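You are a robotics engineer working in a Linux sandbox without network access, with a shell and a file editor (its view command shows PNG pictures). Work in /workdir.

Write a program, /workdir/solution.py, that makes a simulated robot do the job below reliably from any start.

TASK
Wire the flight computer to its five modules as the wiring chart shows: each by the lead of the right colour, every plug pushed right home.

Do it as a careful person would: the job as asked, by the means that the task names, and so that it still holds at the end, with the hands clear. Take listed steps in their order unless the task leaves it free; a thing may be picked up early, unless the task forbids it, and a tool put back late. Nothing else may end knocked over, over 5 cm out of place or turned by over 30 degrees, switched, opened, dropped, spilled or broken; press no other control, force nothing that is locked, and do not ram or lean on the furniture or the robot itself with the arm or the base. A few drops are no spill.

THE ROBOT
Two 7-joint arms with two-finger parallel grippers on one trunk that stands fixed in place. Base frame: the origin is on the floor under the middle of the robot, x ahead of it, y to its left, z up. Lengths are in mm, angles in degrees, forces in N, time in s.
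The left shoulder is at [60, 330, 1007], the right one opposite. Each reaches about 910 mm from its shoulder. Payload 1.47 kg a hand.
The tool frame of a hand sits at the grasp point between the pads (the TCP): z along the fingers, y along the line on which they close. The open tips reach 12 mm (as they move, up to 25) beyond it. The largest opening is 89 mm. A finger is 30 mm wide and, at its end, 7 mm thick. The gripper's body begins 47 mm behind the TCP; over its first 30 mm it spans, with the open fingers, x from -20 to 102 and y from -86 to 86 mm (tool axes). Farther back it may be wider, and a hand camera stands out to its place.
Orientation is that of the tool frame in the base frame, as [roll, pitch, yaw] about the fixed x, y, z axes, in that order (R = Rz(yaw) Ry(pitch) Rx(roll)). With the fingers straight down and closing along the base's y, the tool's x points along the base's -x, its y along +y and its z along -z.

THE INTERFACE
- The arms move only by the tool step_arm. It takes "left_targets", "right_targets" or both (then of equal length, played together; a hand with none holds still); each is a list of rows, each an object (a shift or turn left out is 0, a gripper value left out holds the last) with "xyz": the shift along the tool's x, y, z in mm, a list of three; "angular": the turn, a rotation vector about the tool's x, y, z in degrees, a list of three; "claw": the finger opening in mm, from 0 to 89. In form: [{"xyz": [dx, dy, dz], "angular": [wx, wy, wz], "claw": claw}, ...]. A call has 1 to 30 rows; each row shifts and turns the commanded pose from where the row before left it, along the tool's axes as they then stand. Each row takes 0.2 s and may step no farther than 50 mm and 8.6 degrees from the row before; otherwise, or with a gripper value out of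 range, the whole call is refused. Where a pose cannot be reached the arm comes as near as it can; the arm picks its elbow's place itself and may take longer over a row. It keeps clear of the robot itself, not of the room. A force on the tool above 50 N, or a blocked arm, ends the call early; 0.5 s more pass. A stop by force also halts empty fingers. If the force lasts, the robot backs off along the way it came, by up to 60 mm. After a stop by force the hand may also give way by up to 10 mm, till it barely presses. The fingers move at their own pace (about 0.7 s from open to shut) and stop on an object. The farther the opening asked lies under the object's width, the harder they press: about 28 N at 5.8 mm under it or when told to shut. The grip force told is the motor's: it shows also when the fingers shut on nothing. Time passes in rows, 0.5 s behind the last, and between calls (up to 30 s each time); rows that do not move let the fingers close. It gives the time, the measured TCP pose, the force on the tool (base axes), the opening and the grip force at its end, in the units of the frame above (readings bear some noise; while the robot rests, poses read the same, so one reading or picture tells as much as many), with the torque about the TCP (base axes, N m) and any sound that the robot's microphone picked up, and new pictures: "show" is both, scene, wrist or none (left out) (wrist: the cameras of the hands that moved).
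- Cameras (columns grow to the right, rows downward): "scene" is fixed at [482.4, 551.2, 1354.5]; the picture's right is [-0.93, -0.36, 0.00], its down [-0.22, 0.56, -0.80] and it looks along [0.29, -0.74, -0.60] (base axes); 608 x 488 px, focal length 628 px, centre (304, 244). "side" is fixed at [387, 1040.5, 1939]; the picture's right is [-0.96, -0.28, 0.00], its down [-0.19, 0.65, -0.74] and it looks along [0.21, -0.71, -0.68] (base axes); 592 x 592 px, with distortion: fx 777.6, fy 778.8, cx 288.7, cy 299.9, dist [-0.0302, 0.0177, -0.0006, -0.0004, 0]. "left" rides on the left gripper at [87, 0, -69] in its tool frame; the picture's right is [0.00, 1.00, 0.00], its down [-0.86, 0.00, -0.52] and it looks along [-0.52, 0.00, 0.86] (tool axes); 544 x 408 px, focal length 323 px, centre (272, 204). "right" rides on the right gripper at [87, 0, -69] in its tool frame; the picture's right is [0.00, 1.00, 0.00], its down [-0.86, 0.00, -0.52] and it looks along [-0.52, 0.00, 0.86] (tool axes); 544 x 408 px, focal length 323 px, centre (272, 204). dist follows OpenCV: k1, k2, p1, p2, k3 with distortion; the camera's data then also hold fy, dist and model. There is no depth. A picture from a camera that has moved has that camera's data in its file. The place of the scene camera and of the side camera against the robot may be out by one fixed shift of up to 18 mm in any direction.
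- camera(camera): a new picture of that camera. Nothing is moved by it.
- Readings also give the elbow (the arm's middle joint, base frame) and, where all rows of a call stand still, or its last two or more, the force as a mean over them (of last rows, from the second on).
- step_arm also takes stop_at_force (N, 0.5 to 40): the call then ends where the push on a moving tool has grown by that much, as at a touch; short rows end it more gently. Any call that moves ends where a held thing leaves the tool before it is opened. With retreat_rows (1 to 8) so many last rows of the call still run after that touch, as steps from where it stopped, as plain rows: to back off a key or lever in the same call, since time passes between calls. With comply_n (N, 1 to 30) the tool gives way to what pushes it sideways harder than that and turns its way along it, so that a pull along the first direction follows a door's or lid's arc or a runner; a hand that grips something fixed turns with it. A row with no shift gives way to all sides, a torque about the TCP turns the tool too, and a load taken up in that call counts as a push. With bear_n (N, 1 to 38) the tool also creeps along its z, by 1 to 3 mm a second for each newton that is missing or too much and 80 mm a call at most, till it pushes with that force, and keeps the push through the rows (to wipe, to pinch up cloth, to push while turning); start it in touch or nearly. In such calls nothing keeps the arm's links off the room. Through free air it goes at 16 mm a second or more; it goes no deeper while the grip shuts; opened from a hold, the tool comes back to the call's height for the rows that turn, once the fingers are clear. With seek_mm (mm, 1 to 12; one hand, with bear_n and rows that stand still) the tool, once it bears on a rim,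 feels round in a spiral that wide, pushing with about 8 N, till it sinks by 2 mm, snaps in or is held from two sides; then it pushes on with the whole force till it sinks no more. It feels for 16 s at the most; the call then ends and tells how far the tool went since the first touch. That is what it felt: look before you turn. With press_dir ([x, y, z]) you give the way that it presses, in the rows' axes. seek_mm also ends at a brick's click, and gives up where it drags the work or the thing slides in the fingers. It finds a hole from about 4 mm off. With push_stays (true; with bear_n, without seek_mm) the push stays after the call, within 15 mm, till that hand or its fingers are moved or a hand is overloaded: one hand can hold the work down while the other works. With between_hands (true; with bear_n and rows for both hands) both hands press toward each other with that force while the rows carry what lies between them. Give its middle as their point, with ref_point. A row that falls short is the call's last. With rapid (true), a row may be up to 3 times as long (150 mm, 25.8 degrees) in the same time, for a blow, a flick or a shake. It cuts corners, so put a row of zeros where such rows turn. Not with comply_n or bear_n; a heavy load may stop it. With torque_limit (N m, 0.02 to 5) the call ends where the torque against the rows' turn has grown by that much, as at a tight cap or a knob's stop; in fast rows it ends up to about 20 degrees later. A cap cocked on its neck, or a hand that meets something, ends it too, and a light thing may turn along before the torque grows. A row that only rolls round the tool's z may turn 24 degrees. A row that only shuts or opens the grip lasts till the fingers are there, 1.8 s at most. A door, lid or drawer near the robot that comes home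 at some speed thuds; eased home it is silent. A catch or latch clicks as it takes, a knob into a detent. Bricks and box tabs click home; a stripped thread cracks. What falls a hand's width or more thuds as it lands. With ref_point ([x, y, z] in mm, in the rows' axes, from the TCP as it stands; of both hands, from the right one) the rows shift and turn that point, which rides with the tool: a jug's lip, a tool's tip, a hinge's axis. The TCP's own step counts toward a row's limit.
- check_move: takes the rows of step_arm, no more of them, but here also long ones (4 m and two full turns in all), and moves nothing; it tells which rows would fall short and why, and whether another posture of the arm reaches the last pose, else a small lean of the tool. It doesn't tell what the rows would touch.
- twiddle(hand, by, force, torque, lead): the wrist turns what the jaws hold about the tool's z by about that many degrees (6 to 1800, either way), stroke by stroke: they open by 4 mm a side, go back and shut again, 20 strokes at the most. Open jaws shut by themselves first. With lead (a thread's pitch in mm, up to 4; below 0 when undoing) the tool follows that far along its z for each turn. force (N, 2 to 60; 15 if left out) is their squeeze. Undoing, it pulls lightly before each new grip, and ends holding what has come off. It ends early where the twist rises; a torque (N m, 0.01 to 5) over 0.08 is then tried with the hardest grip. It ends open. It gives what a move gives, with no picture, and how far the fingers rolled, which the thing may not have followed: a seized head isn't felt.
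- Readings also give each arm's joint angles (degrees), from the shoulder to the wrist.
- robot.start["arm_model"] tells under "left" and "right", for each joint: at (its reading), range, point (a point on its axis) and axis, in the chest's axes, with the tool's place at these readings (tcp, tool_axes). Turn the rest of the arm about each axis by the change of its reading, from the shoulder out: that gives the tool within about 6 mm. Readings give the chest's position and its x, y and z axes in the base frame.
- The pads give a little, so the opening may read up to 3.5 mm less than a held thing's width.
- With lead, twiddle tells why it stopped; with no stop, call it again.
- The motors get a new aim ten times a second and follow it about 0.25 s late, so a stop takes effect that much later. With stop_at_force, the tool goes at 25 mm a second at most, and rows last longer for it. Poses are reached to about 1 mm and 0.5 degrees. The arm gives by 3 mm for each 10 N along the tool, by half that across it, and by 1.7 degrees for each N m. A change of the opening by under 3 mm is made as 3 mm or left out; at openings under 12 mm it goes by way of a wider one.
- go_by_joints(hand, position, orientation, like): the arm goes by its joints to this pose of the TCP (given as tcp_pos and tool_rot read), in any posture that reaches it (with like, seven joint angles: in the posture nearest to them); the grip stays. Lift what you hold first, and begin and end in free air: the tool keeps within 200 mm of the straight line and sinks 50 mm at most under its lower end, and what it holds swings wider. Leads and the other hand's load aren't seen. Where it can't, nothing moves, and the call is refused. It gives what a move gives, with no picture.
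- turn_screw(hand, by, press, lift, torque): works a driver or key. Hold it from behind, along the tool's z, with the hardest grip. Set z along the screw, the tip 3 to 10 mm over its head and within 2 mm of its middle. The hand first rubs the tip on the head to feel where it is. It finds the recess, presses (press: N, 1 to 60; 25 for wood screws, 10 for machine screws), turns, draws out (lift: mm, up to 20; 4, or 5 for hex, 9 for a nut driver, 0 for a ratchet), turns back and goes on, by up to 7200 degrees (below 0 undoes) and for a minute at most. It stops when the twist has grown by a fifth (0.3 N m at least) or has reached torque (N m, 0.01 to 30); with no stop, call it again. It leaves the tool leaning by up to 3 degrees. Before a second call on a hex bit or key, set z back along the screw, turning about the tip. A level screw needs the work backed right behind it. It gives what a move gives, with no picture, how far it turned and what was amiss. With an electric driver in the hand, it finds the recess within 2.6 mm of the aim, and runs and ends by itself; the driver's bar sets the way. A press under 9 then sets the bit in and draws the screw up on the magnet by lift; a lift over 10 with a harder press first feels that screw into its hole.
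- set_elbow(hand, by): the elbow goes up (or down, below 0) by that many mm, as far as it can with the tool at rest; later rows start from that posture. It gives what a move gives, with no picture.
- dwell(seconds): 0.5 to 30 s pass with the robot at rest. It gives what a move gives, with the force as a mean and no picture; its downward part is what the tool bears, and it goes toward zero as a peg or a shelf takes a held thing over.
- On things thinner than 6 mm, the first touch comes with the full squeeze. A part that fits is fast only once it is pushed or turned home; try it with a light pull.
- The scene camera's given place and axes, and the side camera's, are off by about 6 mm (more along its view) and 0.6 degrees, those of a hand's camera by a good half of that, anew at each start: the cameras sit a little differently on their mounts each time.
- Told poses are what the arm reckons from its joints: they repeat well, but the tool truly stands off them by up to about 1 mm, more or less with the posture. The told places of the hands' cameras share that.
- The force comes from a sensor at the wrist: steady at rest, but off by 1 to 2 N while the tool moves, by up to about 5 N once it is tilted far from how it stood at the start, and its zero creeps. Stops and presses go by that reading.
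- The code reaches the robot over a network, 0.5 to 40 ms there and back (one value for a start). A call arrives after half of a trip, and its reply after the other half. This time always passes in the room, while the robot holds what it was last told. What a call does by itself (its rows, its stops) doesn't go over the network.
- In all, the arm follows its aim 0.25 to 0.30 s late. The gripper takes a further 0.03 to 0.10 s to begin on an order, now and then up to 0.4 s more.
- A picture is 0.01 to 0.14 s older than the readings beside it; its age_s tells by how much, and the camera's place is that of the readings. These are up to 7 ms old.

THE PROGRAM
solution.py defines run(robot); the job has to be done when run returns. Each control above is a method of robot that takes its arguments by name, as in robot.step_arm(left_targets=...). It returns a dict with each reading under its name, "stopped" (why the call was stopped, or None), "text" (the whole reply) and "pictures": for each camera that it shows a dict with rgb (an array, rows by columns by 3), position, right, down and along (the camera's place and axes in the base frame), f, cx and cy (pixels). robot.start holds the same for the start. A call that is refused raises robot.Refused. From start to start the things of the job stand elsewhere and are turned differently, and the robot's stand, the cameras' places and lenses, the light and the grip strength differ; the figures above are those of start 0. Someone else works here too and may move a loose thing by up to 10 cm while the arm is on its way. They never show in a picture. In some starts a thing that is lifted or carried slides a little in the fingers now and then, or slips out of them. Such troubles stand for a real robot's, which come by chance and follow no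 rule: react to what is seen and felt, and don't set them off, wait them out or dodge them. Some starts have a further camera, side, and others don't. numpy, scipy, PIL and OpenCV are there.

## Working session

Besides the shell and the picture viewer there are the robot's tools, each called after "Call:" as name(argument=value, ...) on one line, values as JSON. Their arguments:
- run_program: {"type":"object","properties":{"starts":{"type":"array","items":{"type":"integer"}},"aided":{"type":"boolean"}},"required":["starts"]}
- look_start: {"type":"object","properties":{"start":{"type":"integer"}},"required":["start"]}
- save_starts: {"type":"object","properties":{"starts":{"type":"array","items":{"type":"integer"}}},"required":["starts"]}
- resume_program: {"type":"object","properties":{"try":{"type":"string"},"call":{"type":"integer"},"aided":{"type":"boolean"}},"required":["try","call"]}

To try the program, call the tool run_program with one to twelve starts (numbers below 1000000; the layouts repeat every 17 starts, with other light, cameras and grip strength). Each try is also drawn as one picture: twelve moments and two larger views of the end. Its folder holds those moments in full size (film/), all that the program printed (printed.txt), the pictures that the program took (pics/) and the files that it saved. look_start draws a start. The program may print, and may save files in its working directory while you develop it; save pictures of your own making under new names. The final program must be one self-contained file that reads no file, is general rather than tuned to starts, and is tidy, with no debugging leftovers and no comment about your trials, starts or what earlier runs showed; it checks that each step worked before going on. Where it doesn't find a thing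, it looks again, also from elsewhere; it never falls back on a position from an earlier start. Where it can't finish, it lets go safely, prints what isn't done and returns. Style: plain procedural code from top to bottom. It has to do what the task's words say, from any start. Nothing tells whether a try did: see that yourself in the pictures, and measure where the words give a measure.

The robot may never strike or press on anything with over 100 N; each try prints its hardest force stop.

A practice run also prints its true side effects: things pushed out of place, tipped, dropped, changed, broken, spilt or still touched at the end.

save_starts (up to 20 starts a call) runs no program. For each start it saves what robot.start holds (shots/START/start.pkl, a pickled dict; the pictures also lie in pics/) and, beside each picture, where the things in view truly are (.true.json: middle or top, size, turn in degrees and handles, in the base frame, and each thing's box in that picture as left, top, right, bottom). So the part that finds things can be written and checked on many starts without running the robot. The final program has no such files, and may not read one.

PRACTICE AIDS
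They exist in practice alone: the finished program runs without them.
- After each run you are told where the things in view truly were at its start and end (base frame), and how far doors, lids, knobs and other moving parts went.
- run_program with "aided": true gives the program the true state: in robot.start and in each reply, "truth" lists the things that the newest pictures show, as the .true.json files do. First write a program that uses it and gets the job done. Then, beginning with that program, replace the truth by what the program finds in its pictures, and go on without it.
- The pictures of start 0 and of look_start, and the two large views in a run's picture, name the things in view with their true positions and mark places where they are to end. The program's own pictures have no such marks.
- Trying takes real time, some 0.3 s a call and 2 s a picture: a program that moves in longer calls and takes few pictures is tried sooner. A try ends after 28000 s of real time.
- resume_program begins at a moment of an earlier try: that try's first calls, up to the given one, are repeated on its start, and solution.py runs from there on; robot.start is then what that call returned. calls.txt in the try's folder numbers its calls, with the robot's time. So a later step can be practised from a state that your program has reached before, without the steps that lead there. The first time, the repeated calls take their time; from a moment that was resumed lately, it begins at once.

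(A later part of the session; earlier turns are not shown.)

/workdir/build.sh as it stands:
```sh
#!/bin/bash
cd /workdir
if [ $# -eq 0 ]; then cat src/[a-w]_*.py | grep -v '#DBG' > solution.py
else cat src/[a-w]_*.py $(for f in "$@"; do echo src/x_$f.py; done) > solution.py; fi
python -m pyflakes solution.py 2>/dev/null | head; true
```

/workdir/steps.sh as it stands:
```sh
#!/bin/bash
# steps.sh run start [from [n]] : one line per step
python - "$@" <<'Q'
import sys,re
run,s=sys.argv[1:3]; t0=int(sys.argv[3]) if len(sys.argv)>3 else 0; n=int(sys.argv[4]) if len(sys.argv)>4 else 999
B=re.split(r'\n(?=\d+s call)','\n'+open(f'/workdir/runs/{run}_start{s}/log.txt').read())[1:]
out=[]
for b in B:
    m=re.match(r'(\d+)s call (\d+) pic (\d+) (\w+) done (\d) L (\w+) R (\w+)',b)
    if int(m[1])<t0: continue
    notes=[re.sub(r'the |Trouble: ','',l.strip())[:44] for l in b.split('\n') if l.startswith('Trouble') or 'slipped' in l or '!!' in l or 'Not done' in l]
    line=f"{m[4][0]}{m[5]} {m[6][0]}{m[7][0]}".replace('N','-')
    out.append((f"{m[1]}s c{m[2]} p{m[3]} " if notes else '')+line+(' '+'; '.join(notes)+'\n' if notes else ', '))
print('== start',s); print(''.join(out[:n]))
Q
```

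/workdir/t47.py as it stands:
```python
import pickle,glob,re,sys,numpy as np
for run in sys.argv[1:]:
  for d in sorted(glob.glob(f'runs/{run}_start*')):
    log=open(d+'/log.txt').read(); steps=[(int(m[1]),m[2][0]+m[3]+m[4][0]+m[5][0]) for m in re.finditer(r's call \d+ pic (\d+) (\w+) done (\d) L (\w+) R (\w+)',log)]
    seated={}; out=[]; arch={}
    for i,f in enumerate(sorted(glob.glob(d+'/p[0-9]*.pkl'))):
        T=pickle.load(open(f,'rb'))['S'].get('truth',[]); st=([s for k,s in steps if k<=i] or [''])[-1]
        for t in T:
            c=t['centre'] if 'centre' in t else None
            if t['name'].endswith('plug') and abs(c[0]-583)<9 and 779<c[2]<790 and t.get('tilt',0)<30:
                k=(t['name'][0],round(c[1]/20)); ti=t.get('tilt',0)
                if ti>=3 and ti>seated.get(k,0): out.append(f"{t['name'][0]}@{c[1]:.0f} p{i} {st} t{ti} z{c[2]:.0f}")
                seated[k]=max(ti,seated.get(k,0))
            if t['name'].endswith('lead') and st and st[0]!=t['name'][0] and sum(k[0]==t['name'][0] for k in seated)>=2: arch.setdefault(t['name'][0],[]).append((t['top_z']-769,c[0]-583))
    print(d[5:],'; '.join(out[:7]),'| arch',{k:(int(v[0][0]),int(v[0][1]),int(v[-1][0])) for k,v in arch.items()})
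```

Call:
run_program(starts=[1050,1067,1084,1101,1118,1135,1046,1051], aided=true)

```text
start 1050: the program ran to its end; ended at 864 s after 683 calls; force stops 0; side effects: none; picture: runs/046_start1050/film.png
truly, at the start (base frame, mm): white lead middle [828.0, 138.0, 743.0]; white plug middle [699.0, 141.0, 745.0], turned -81.0 degrees; white plug middle [747.0, 94.0, 746.0], turned -87.0 degrees; yellow lead middle [814.0, 50.0, 744.0]; yellow plug middle [702.0, 42.0, 746.0], turned -73.0 degrees; yellow plug middle [716.0, -9.0, 746.0], turned -69.0 degrees; green lead middle [802.0, -210.0, 743.0]; green plug middle [729.0, -123.0, 746.0], turned -126.0 degrees; green plug middle [696.0, -169.0, 746.0], turned -125.0 degrees; blue lead middle [849.0, -292.0, 748.0]; blue plug middle [785.0, -193.0, 746.0], turned -116.0 degrees; blue plug middle [759.0, -244.0, 746.0], turned -117.0 degrees; red lead middle [781.0, -425.0, 743.0]; red plug middle [679.0, -378.0, 746.0], turned -101.0 degrees; red plug middle [669.0, -433.0, 746.0], turned -101.0 degrees; red tape gun middle [464.0, 349.0, 769.0], turned 2.0 degrees
truly, at the end (base frame, mm): white lead middle [524.0, -248.0, 814.0]; white plug middle [583.0, -315.0, 783.0], turned 0.0 degrees; white plug middle [583.0, -167.0, 783.0], turned 180.0 degrees; yellow lead middle [639.0, -146.0, 813.0]; yellow plug middle [583.0, -44.0, 781.0], turned -180.0 degrees; yellow plug middle [583.0, -240.0, 781.0], turned -1.0 degrees; green lead middle [575.0, -268.0, 832.0]; green plug middle [583.0, -126.0, 781.0], turned 179.0 degrees; green plug middle [583.0, -390.0, 781.0], turned 180.0 degrees; blue lead middle [639.0, 49.0, 809.0]; blue plug middle [583.0, 70.0, 781.0],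 turned 90.0 degrees; blue plug middle [583.0, -3.0, 781.0], turned 0.0 degrees; red lead middle [536.0, 33.0, 811.0]; red plug middle [583.0, -85.0, 783.0], turned 1.0 degrees; red plug middle [583.0, 145.0, 783.0], turned -180.0 degrees; red tape gun middle [464.0, 349.0, 769.0], turned 2.0 degrees
Trouble: the hanging plug was not taken across its thin side

start 1067: the program ran to its end; ended at 847 s after 677 calls; force stops 0; side effects: none; picture: runs/046_start1067/film.png
truly, at the start (base frame, mm): white lead middle [828.0, 138.0, 743.0]; white plug middle [699.0, 141.0, 745.0], turned -81.0 degrees; white plug middle [747.0, 94.0, 746.0], turned -87.0 degrees; yellow lead middle [814.0, 50.0, 744.0]; yellow plug middle [702.0, 42.0, 746.0], turned -73.0 degrees; yellow plug middle [716.0, -9.0, 746.0], turned -69.0 degrees; green lead middle [802.0, -210.0, 743.0]; green plug middle [729.0, -123.0, 746.0], turned -126.0 degrees; green plug middle [696.0, -169.0, 746.0], turned -125.0 degrees; blue lead middle [849.0, -292.0, 748.0]; blue plug middle [785.0, -193.0, 746.0], turned -116.0 degrees; blue plug middle [759.0, -244.0, 746.0], turned -117.0 degrees; red lead middle [781.0, -425.0, 743.0]; red plug middle [679.0, -378.0, 746.0], turned -101.0 degrees; red plug middle [669.0, -433.0, 746.0], turned -101.0 degrees; red tape gun middle [464.0, 349.0, 769.0], turned 2.0 degrees
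truly, at the end (base frame, mm): white lead middle [524.0, -248.0, 820.0]; white plug middle [583.0, -315.0, 783.0], turned 1.0 degrees; white plug middle [583.0, -167.0, 783.0], turned 180.0 degrees; yellow lead middle [639.0, -146.0, 815.0]; yellow plug middle [583.0, -44.0, 781.0], turned 180.0 degrees; yellow plug middle [583.0, -240.0, 781.0], turned -1.0 degrees; green lead middle [625.0, -261.0, 829.0]; green plug middle [583.0, -126.0, 781.0], turned 180.0 degrees; green plug middle [583.0, -390.0, 781.0], turned 0.0 degrees; blue lead middle [607.0, 87.0, 858.0]; blue plug middle [583.0, -3.0, 781.0], turned 0.0 degrees; blue plug middle [583.0, 70.0, 781.0], turned 90.0 degrees; red lead middle [537.0, 33.0, 809.0]; red plug middle [583.0, -85.0, 783.0], turned 0.0 degrees; red plug middle [583.0, 145.0, 783.0], turned -180.0 degrees; red tape gun middle [464.0, 349.0, 769.0], turned 2.0 degrees
Trouble: the plug did not snap in

start 1084: the program ran to its end; ended at 866 s after 710 calls; force stops 0; side effects: none; picture: runs/046_start1084/film.png
truly, at the start (base frame, mm): white lead middle [828.0, 138.0, 743.0]; white plug middle [699.0, 141.0, 745.0], turned -81.0 degrees; white plug middle [747.0, 94.0, 746.0], turned -87.0 degrees; yellow lead middle [814.0, 50.0, 744.0]; yellow plug middle [702.0, 42.0, 746.0], turned -73.0 degrees; yellow plug middle [716.0, -9.0, 746.0], turned -69.0 degrees; green lead middle [802.0, -210.0, 743.0]; green plug middle [729.0, -123.0, 746.0], turned -126.0 degrees; green plug middle [696.0, -169.0, 746.0], turned -125.0 degrees; blue lead middle [849.0, -292.0, 748.0]; blue plug middle [785.0, -193.0, 746.0], turned -116.0 degrees; blue plug middle [759.0, -244.0, 746.0], turned -117.0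 degrees; red lead middle [781.0, -425.0, 743.0]; red plug middle [679.0, -378.0, 746.0], turned -101.0 degrees; red plug middle [669.0, -433.0, 746.0], turned -101.0 degrees; red tape gun middle [464.0, 349.0, 769.0], turned 2.0 degrees
truly, at the end (base frame, mm): white lead middle [524.0, -248.0, 819.0]; white plug middle [583.0, -315.0, 783.0], turned 0.0 degrees; white plug middle [583.0, -167.0, 783.0], turned 179.0 degrees; yellow lead middle [638.0, -146.0, 812.0]; yellow plug middle [583.0, -44.0, 781.0], turned -180.0 degrees; yellow plug middle [583.0, -240.0, 781.0], turned 0.0 degrees; green lead middle [626.0, -261.0, 826.0]; green plug middle [583.0, -126.0, 781.0], turned 180.0 degrees; green plug middle [583.0, -390.0, 782.0], turned 0.0 degrees; blue lead middle [608.0, 87.0, 858.0]; blue plug middle [583.0, -3.0, 781.0], turned 0.0 degrees; blue plug middle [583.0, 70.0, 781.0], turned 90.0 degrees; red lead middle [537.0, 33.0, 811.0]; red plug middle [583.0, -85.0, 783.0], turned 1.0 degrees; red plug middle [583.0, 145.0, 783.0], turned 180.0 degrees; red tape gun middle [464.0, 349.0, 769.0], turned 2.0 degrees
Trouble: the chart joins sockets of different kinds

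start 1101: the program ran to its end; ended at 1179 s after 930 calls; force stops 0; side effects: none; picture: runs/046_start1101/film.png
truly, at the start (base frame, mm): white lead middle [828.0, 138.0, 743.0]; white plug middle [699.0, 141.0, 745.0], turned -81.0 degrees; white plug middle [747.0, 94.0, 746.0], turned -87.0 degrees; yellow lead middle [814.0, 50.0, 744.0]; yellow plug middle [702.0, 42.0, 746.0], turned -73.0 degrees; yellow plug middle [716.0, -9.0, 746.0], turned -69.0 degrees; green lead middle [802.0, -210.0, 743.0]; green plug middle [729.0, -123.0, 746.0], turned -126.0 degrees; green plug middle [696.0, -169.0, 746.0], turned -125.0 degrees; blue lead middle [849.0, -292.0, 748.0]; blue plug middle [785.0, -193.0, 746.0], turned -116.0 degrees; blue plug middle [759.0, -244.0, 746.0], turned -117.0 degrees; red lead middle [781.0, -425.0, 743.0]; red plug middle [679.0, -378.0, 746.0], turned -101.0 degrees; red plug middle [669.0, -433.0, 746.0], turned -101.0 degrees; red tape gun middle [464.0, 349.0, 769.0], turned 2.0 degrees
truly, at the end (base frame, mm): white lead middle [636.0, -245.0, 789.0]; white plug middle [583.0, -167.0, 784.0], turned 179.0 degrees; white plug middle [583.0, -315.0, 783.0], turned 0.0 degrees; yellow lead middle [542.0, -141.0, 795.0]; yellow plug middle [583.0, -44.0, 781.0], turned -1.0 degrees; yellow plug middle [583.0, -240.0, 781.0], turned 179.0 degrees; green lead middle [601.0, -260.0, 857.0]; green plug middle [583.0, -126.0, 781.0], turned 0.0 degrees; green plug middle [583.0, -390.0, 781.0], turned 0.0 degrees; blue lead middle [606.0, 85.0, 861.0]; blue plug middle [583.0, -3.0, 781.0], turned 0.0 degrees; blue plug middle [583.0, 70.0, 781.0], turned 90.0 degrees; red lead middle [537.0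, 34.0, 810.0]; red plug middle [583.0, -85.0, 783.0], turned 0.0 degrees; red plug middle [583.0, 145.0, 783.0], turned -180.0 degrees; red tape gun middle [464.0, 349.0, 769.0], turned 2.0 degrees
Trouble: a move was stopped: stopped in row 6 (left hand): the held th
The white lead has slipped out of the left hand.
Trouble: there is no place that both hands reach
Trouble: a move was stopped: stopped in row 4 (left hand): the held th
The green lead has slipped out of the left hand.
Trouble: the hanging plug was not taken across its thin side
Trouble: the plug did not snap in

start 1118: the program ran to its end; ended at 813 s after 661 calls; force stops 0; side effects: none; picture: runs/046_start1118/film.png
truly, at the start (base frame, mm): white lead middle [828.0, 138.0, 743.0]; white plug middle [699.0, 141.0, 745.0], turned -81.0 degrees; white plug middle [747.0, 94.0, 746.0], turned -87.0 degrees; yellow lead middle [814.0, 50.0, 744.0]; yellow plug middle [702.0, 42.0, 746.0], turned -73.0 degrees; yellow plug middle [716.0, -9.0, 746.0], turned -69.0 degrees; green lead middle [802.0, -210.0, 743.0]; green plug middle [729.0, -123.0, 746.0], turned -126.0 degrees; green plug middle [696.0, -169.0, 746.0], turned -125.0 degrees; blue lead middle [849.0, -292.0, 748.0]; blue plug middle [785.0, -193.0, 746.0], turned -116.0 degrees; blue plug middle [759.0, -244.0, 746.0], turned -117.0 degrees; red lead middle [781.0, -425.0, 743.0]; red plug middle [679.0, -378.0, 746.0], turned -101.0 degrees; red plug middle [669.0, -433.0, 746.0], turned -101.0 degrees; red tape gun middle [464.0, 349.0, 769.0], turned 2.0 degrees
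truly, at the end (base frame, mm): white lead middle [523.0, -248.0, 818.0]; white plug middle [583.0, -315.0, 783.0], turned 0.0 degrees; white plug middle [583.0, -167.0, 784.0], turned 179.0 degrees; yellow lead middle [632.0, -135.0, 807.0]; yellow plug middle [583.0, -44.0, 781.0], turned -180.0 degrees; yellow plug middle [583.0, -240.0, 781.0], turned -1.0 degrees; green lead middle [542.0, -262.0, 832.0]; green plug middle [583.0, -390.0, 781.0], turned 0.0 degrees; green plug middle [583.0, -126.0, 781.0], turned 179.0 degrees; blue lead middle [642.0, 35.0, 804.0]; blue plug middle [583.0, 70.0, 781.0], turned 91.0 degrees; blue plug middle [583.0, -3.0, 781.0], turned 0.0 degrees; red lead middle [537.0, 33.0, 810.0]; red plug middle [583.0, -85.0, 783.0], turned 1.0 degrees; red plug middle [583.0, 145.0, 783.0], turned 180.0 degrees; red tape gun middle [464.0, 349.0, 769.0], turned 2.0 degrees

start 1135: the program ran to its end; ended at 746 s after 597 calls; force stops 0; side effects: none; picture: runs/046_start1135/film.png
truly, at the start (base frame, mm): white lead middle [828.0, 138.0, 743.0]; white plug middle [699.0, 141.0, 745.0], turned -81.0 degrees; white plug middle [747.0, 94.0, 746.0], turned -87.0 degrees; yellow lead middle [814.0, 50.0, 744.0]; yellow plug middle [702.0, 42.0, 746.0], turned -73.0 degrees; yellow plug middle [716.0, -9.0, 746.0], turned -69.0 degrees; green lead middle [802.0, -210.0, 743.0]; green plug middle [729.0, -123.0, 746.0], turned -126.0 degrees; green plug middle [696.0, -169.0, 746.0], turned -125.0 degrees; blue lead middle [849.0, -292.0, 748.0]; blue plug middle [785.0, -193.0, 746.0], turned -116.0 degrees; blue plug middle [759.0, -244.0, 746.0], turned -117.0 degrees; red lead middle [781.0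, -425.0, 743.0]; red plug middle [679.0, -378.0, 746.0], turned -101.0 degrees; red plug middle [669.0, -433.0, 746.0], turned -101.0 degrees; red tape gun middle [464.0, 349.0, 769.0], turned 2.0 degrees
truly, at the end (base frame, mm): white lead middle [523.0, -248.0, 820.0]; white plug middle [583.0, -315.0, 783.0], turned 0.0 degrees; white plug middle [583.0, -167.0, 783.0], turned 180.0 degrees; yellow lead middle [639.0, -147.0, 817.0]; yellow plug middle [583.0, -44.0, 781.0], turned 180.0 degrees; yellow plug middle [583.0, -240.0, 781.0], turned -1.0 degrees; green lead middle [625.0, -261.0, 831.0]; green plug middle [583.0, -126.0, 781.0], turned -180.0 degrees; green plug middle [583.0, -390.0, 781.0], turned 0.0 degrees; blue lead middle [643.0, 35.0, 806.0]; blue plug middle [583.0, 70.0, 781.0], turned 90.0 degrees; blue plug middle [583.0, -3.0, 781.0], turned 0.0 degrees; red lead middle [537.0, 34.0, 811.0]; red plug middle [583.0, -85.0, 783.0], turned 0.0 degrees; red plug middle [583.0, 145.0, 783.0], turned -180.0 degrees; red tape gun middle [464.0, 349.0, 769.0], turned 2.0 degrees

start 1046: the program ran to its end; ended at 897 s after 709 calls; force stops 0; side effects: none; picture: runs/046_start1046/film.png
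truly, at the start (base frame, mm): white lead middle [800.0, 153.0, 744.0]; white plug middle [694.0, 188.0, 745.0], turned -93.0 degrees; white plug middle [691.0, 132.0, 745.0], turned -93.0 degrees; yellow lead middle [827.0, 63.0, 744.0]; yellow plug middle [717.0, 56.0, 746.0], turned -70.0 degrees; yellow plug middle [728.0, 0.0, 746.0], turned -72.0 degrees; green lead middle [831.0, -123.0, 743.0]; green plug middle [731.0, -85.0, 746.0], turned -105.0 degrees; green plug middle [717.0, -139.0, 746.0], turned -105.0 degrees; blue lead middle [794.0, -275.0, 743.0]; blue plug middle [693.0, -221.0, 746.0], turned -104.0 degrees; blue plug middle [679.0, -275.0, 746.0], turned -104.0 degrees; red lead middle [850.0, -412.0, 742.0]; red plug middle [768.0, -349.0, 746.0], turned -112.0 degrees; red plug middle [747.0, -401.0, 746.0], turned -112.0 degrees; red tape gun middle [464.0, 349.0, 769.0], turned 2.0 degrees
truly, at the end (base frame, mm): white lead middle [525.0, -248.0, 813.0]; white plug middle [583.0, -315.0, 783.0], turned 0.0 degrees; white plug middle [583.0, -167.0, 783.0], turned 178.0 degrees; yellow lead middle [553.0, -147.0, 803.0]; yellow plug middle [583.0, -44.0, 781.0], turned 0.0 degrees; yellow plug middle [583.0, -240.0, 781.0], turned 180.0 degrees; green lead middle [625.0, -257.0, 816.0]; green plug middle [583.0, -126.0, 781.0], turned 180.0 degrees; green plug middle [583.0, -390.0, 781.0], turned 0.0 degrees; blue lead middle [532.0, 58.0, 857.0]; blue plug middle [583.0, -3.0, 781.0], turned 0.0 degrees; blue plug middle [583.0, 70.0, 781.0], turned -179.0 degrees; red lead middle [530.0, 37.0, 813.0]; red plug middle [583.0, -85.0, 783.0], turned 1.0 degrees; red plug middle [583.0, 145.0, 783.0], turned 180.0 degrees; red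 tape gun middle [464.0, 349.0, 769.0], turned 2.0 degrees
Trouble: the hanging plug was not taken across its thin side

start 1051: the program ran to its end; ended at 1377 s after 1055 calls; force stops 0; side effects: none; picture: runs/046_start1051/film.png
truly, at the start (base frame, mm): white lead middle [816.0, 117.0, 743.0]; white plug middle [705.0, 104.0, 745.0], turned -69.0 degrees; white plug middle [725.0, 51.0, 745.0], turned -69.0 degrees; yellow lead middle [809.0, -88.0, 743.0]; yellow plug middle [721.0, -16.0, 746.0], turned -115.0 degrees; yellow plug middle [697.0, -66.0, 746.0], turned -115.0 degrees; green lead middle [804.0, -229.0, 744.0]; green plug middle [720.0, -154.0, 746.0], turned -120.0 degrees; green plug middle [692.0, -202.0, 746.0], turned -120.0 degrees; blue lead middle [844.0, -285.0, 743.0]; blue plug middle [776.0, -228.0, 746.0], turned -87.0 degrees; blue plug middle [779.0, -284.0, 746.0], turned -88.0 degrees; red lead middle [805.0, -378.0, 743.0]; red plug middle [693.0, -386.0, 746.0], turned -72.0 degrees; red plug middle [711.0, -439.0, 746.0], turned -72.0 degrees; red tape gun middle [464.0, 299.0, 769.0], turned 2.0 degrees
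truly, at the end (base frame, mm): white lead middle [530.0, -297.0, 799.0]; white plug middle [583.0, -365.0, 784.0], turned 1.0 degrees; white plug middle [583.0, -217.0, 783.0], turned 178.0 degrees; yellow lead middle [552.0, -195.0, 797.0]; yellow plug middle [583.0, -290.0, 781.0], turned 0.0 degrees; yellow plug middle [583.0, -94.0, 781.0], turned 179.0 degrees; green lead middle [540.0, -305.0, 806.0]; green plug middle [583.0, -440.0, 782.0], turned 0.0 degrees; green plug middle [583.0, -176.0, 781.0], turned 179.0 degrees; blue lead middle [558.0, 12.0, 824.0]; blue plug middle [583.0, 20.0, 781.0], turned 91.0 degrees; blue plug middle [583.0, -53.0, 781.0], turned -180.0 degrees; red lead middle [535.0, -17.0, 811.0]; red plug middle [583.0, -135.0, 783.0], turned 1.0 degrees; red plug middle [583.0, 95.0, 783.0], turned 179.0 degrees; yellow camera box middle [385.0, 415.0, 758.0], turned -88.0 degrees
Trouble: the hanging plug was not taken across its thin side
Trouble: no plug is seen hanging
Trouble: the plug did not snap in
Trouble: the left hand cannot reach [ 641. -162.  938.]
```

```bash
cd /workdir; cp -r src old/v11_src; for s in 1051 1101 1067 1046; do ./steps.sh 046 $s | cut -c1-330; done; python t47.py 046
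```

```text
== start 1051
w0 --, w0 f-, w0 fr, w1 f-, 169s c134 p27 w1 -r !! push snap True went [ -0.9   0.1 -18.2] F
y0 --, y0 f-, y0 fr, y1 f-, y1 -r, r0 --, r0 -f, r0 rf, r1 -f, r1 r-, g0 --, g0 -c, g0 --, g0 -c, g0 --, 608s c466 p85 g0 f- hanging plug was not taken across its thin s
644s c495 p90 g0 f- !! elbow right [ -2.  -1.   3. 164.  -8. -63; hanging plug was not taken across its thin s
686s c526 p95 g0 f- no plug is seen hanging
g0 f-, 731s c566 p103 g0 fr !! push snap False went [ 10.6   1.6 -24.5] ; plug did not snap in
g0 ff, g0 f-, 786s c589 p104 g0 -- !! stopped 612 step_arm stopped in row 4 (ri
g0 -c, g0 --, g0 c-, g0 --, g0 f-, g0 fr, g1 f-, g1 -r, b0 --, b0 -c, b0 --, 1138s c862 p151 b0 -f left hand cannot reach [ 641. -162.  938.]
1199s c914 p162 b0 rf !! push snap False went [ -1.2  -8.4 -10.3] ; plug did not snap in
b0 cf, b0 -f, b0 rf, b1 -f, b1 r-, 
== start 1101
51s c45 p11 w0 -- !! stopped 74 step_arm stopped in row 6 (lef; a move was stopped: stopped in row 6 (left h; The white lead has slipped out of left hand.
w0 --, w0 f-, w0 fr, w1 f-, w1 -r, y0 --, y0 f-, y0 fr, y1 f-, y1 -r, r0 --, r0 -f, r0 rf, r1 -f, r1 r-, g0 --, g0 -c, g0 --, g0 -c, g0 --, 623s c507 p96 g0 f- there is no place that both hands reach
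649s c527 p99 g0 f- there is no place that both hands reach
649s c527 p99 g0 f- there is no place that both hands reach
649s c527 p99 g0 f- there is no place that both hands reach
g0 f-, 666s c535 p99 g0 -- !! stopped 558 step_arm stopped in row 4 (ri
g0 -c, 712s c568 p104 g0 -- !! askew left front 13.1
g0 c-, 767s c606 p110 g0 -- !! stopped 634 step_arm stopped in row 4 (le; a move was stopped: stopped in row 4 (left h; The green lead has slipped out of left hand.
g0 --, 836s c665 p121 g0 f- hanging plug was not taken across its thin s
g0 f-, g0 fr, g1 f-, 939s c746 p136 g1 -r !! push snap False went [  2.   -1.2 -12.1] ; plug did not snap in
g1 -c, g1 f-, g1 -r, b0 --, b0 -f, b0 rf, b1 -f, b1 r-, 
== start 1067
w0 --, w0 f-, w0 fr, w1 f-, w1 -r, y0 --, y0 f-, y0 fr, y1 f-, y1 -r, r0 --, r0 -f, r0 rf, r1 -f, 441s c359 p71 r1 r- !! push snap False went [  3.    0.2 -21.7] ; plug did not snap in
r1 c-, r1 -f, r1 r-, g0 --, g0 -c, g0 --, g0 f-, g0 fr, g1 f-, g1 -r, b0 --, b0 -f, b0 rf, b1 -f, b1 r-, 
== start 1046
w0 --, w0 f-, w0 fr, w1 f-, w1 -r, y0 --, y0 f-, y0 fr, y1 f-, y1 -r, r0 --, r0 -f, r0 rf, r1 -f, r1 r-, g0 --, g0 -c, g0 --, 582s c458 p90 g0 f- hanging plug was not taken across its thin s
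618s c486 p95 g0 f- hanging plug was not taken across its thin s
g0 f-, g0 fr, g1 f-, g1 -r, b0 --, b0 -f, 811s c648 p126 b0 rf !! push snap True went [ -2.3  -0.5 -23.4] F
b1 -f, b1 r-, 
046_start1046  | arch {'w': (106, -55, 64), 'y': (92, -49, 71), 'r': (96, -48, 60), 'g': (70, 42, 68)}
046_start1050  | arch {'w': (100, -56, 66), 'y': (75, 56, 62), 'r': (84, -46, 62), 'g': (83, -9, 83)}
046_start1051  | arch {'w': (104, -55, 61), 'y': (95, -51, 64), 'r': (79, -49, 62), 'g': (59, -42, 59)}
046_start1067  | arch {'w': (103, -56, 69), 'y': (73, 56, 65), 'r': (77, -48, 61), 'g': (76, 42, 73)}
046_start1084  | arch {'w': (97, -57, 68), 'y': (73, 56, 64), 'r': (82, -47, 62), 'g': (75, 42, 71)}
046_start1101  | arch {'w': (69, 62, 61), 'y': (82, -53, 64), 'r': (82, -47, 62), 'g': (125, 18, 125)}
046_start1118  | arch {'w': (102, -56, 68), 'y': (72, 56, 65), 'r': (81, -47, 62), 'g': (77, -41, 77)}
046_start1135  | arch {'w': (102, -56, 68), 'y': (73, 56, 67), 'r': (83, -47, 62), 'g': (75, 42, 75)}
```

```bash
cd /workdir; ./build.sh; wc -l solution.py; awk 'length>120' solution.py | wc -l; grep -n -E "DBG|truth|pickle|open\(" solution.py; cp solution.py old/final_047.py; python -c "import ast;ast.parse(open('solution.py').read())"
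```

```text
1539 solution.py
0
```

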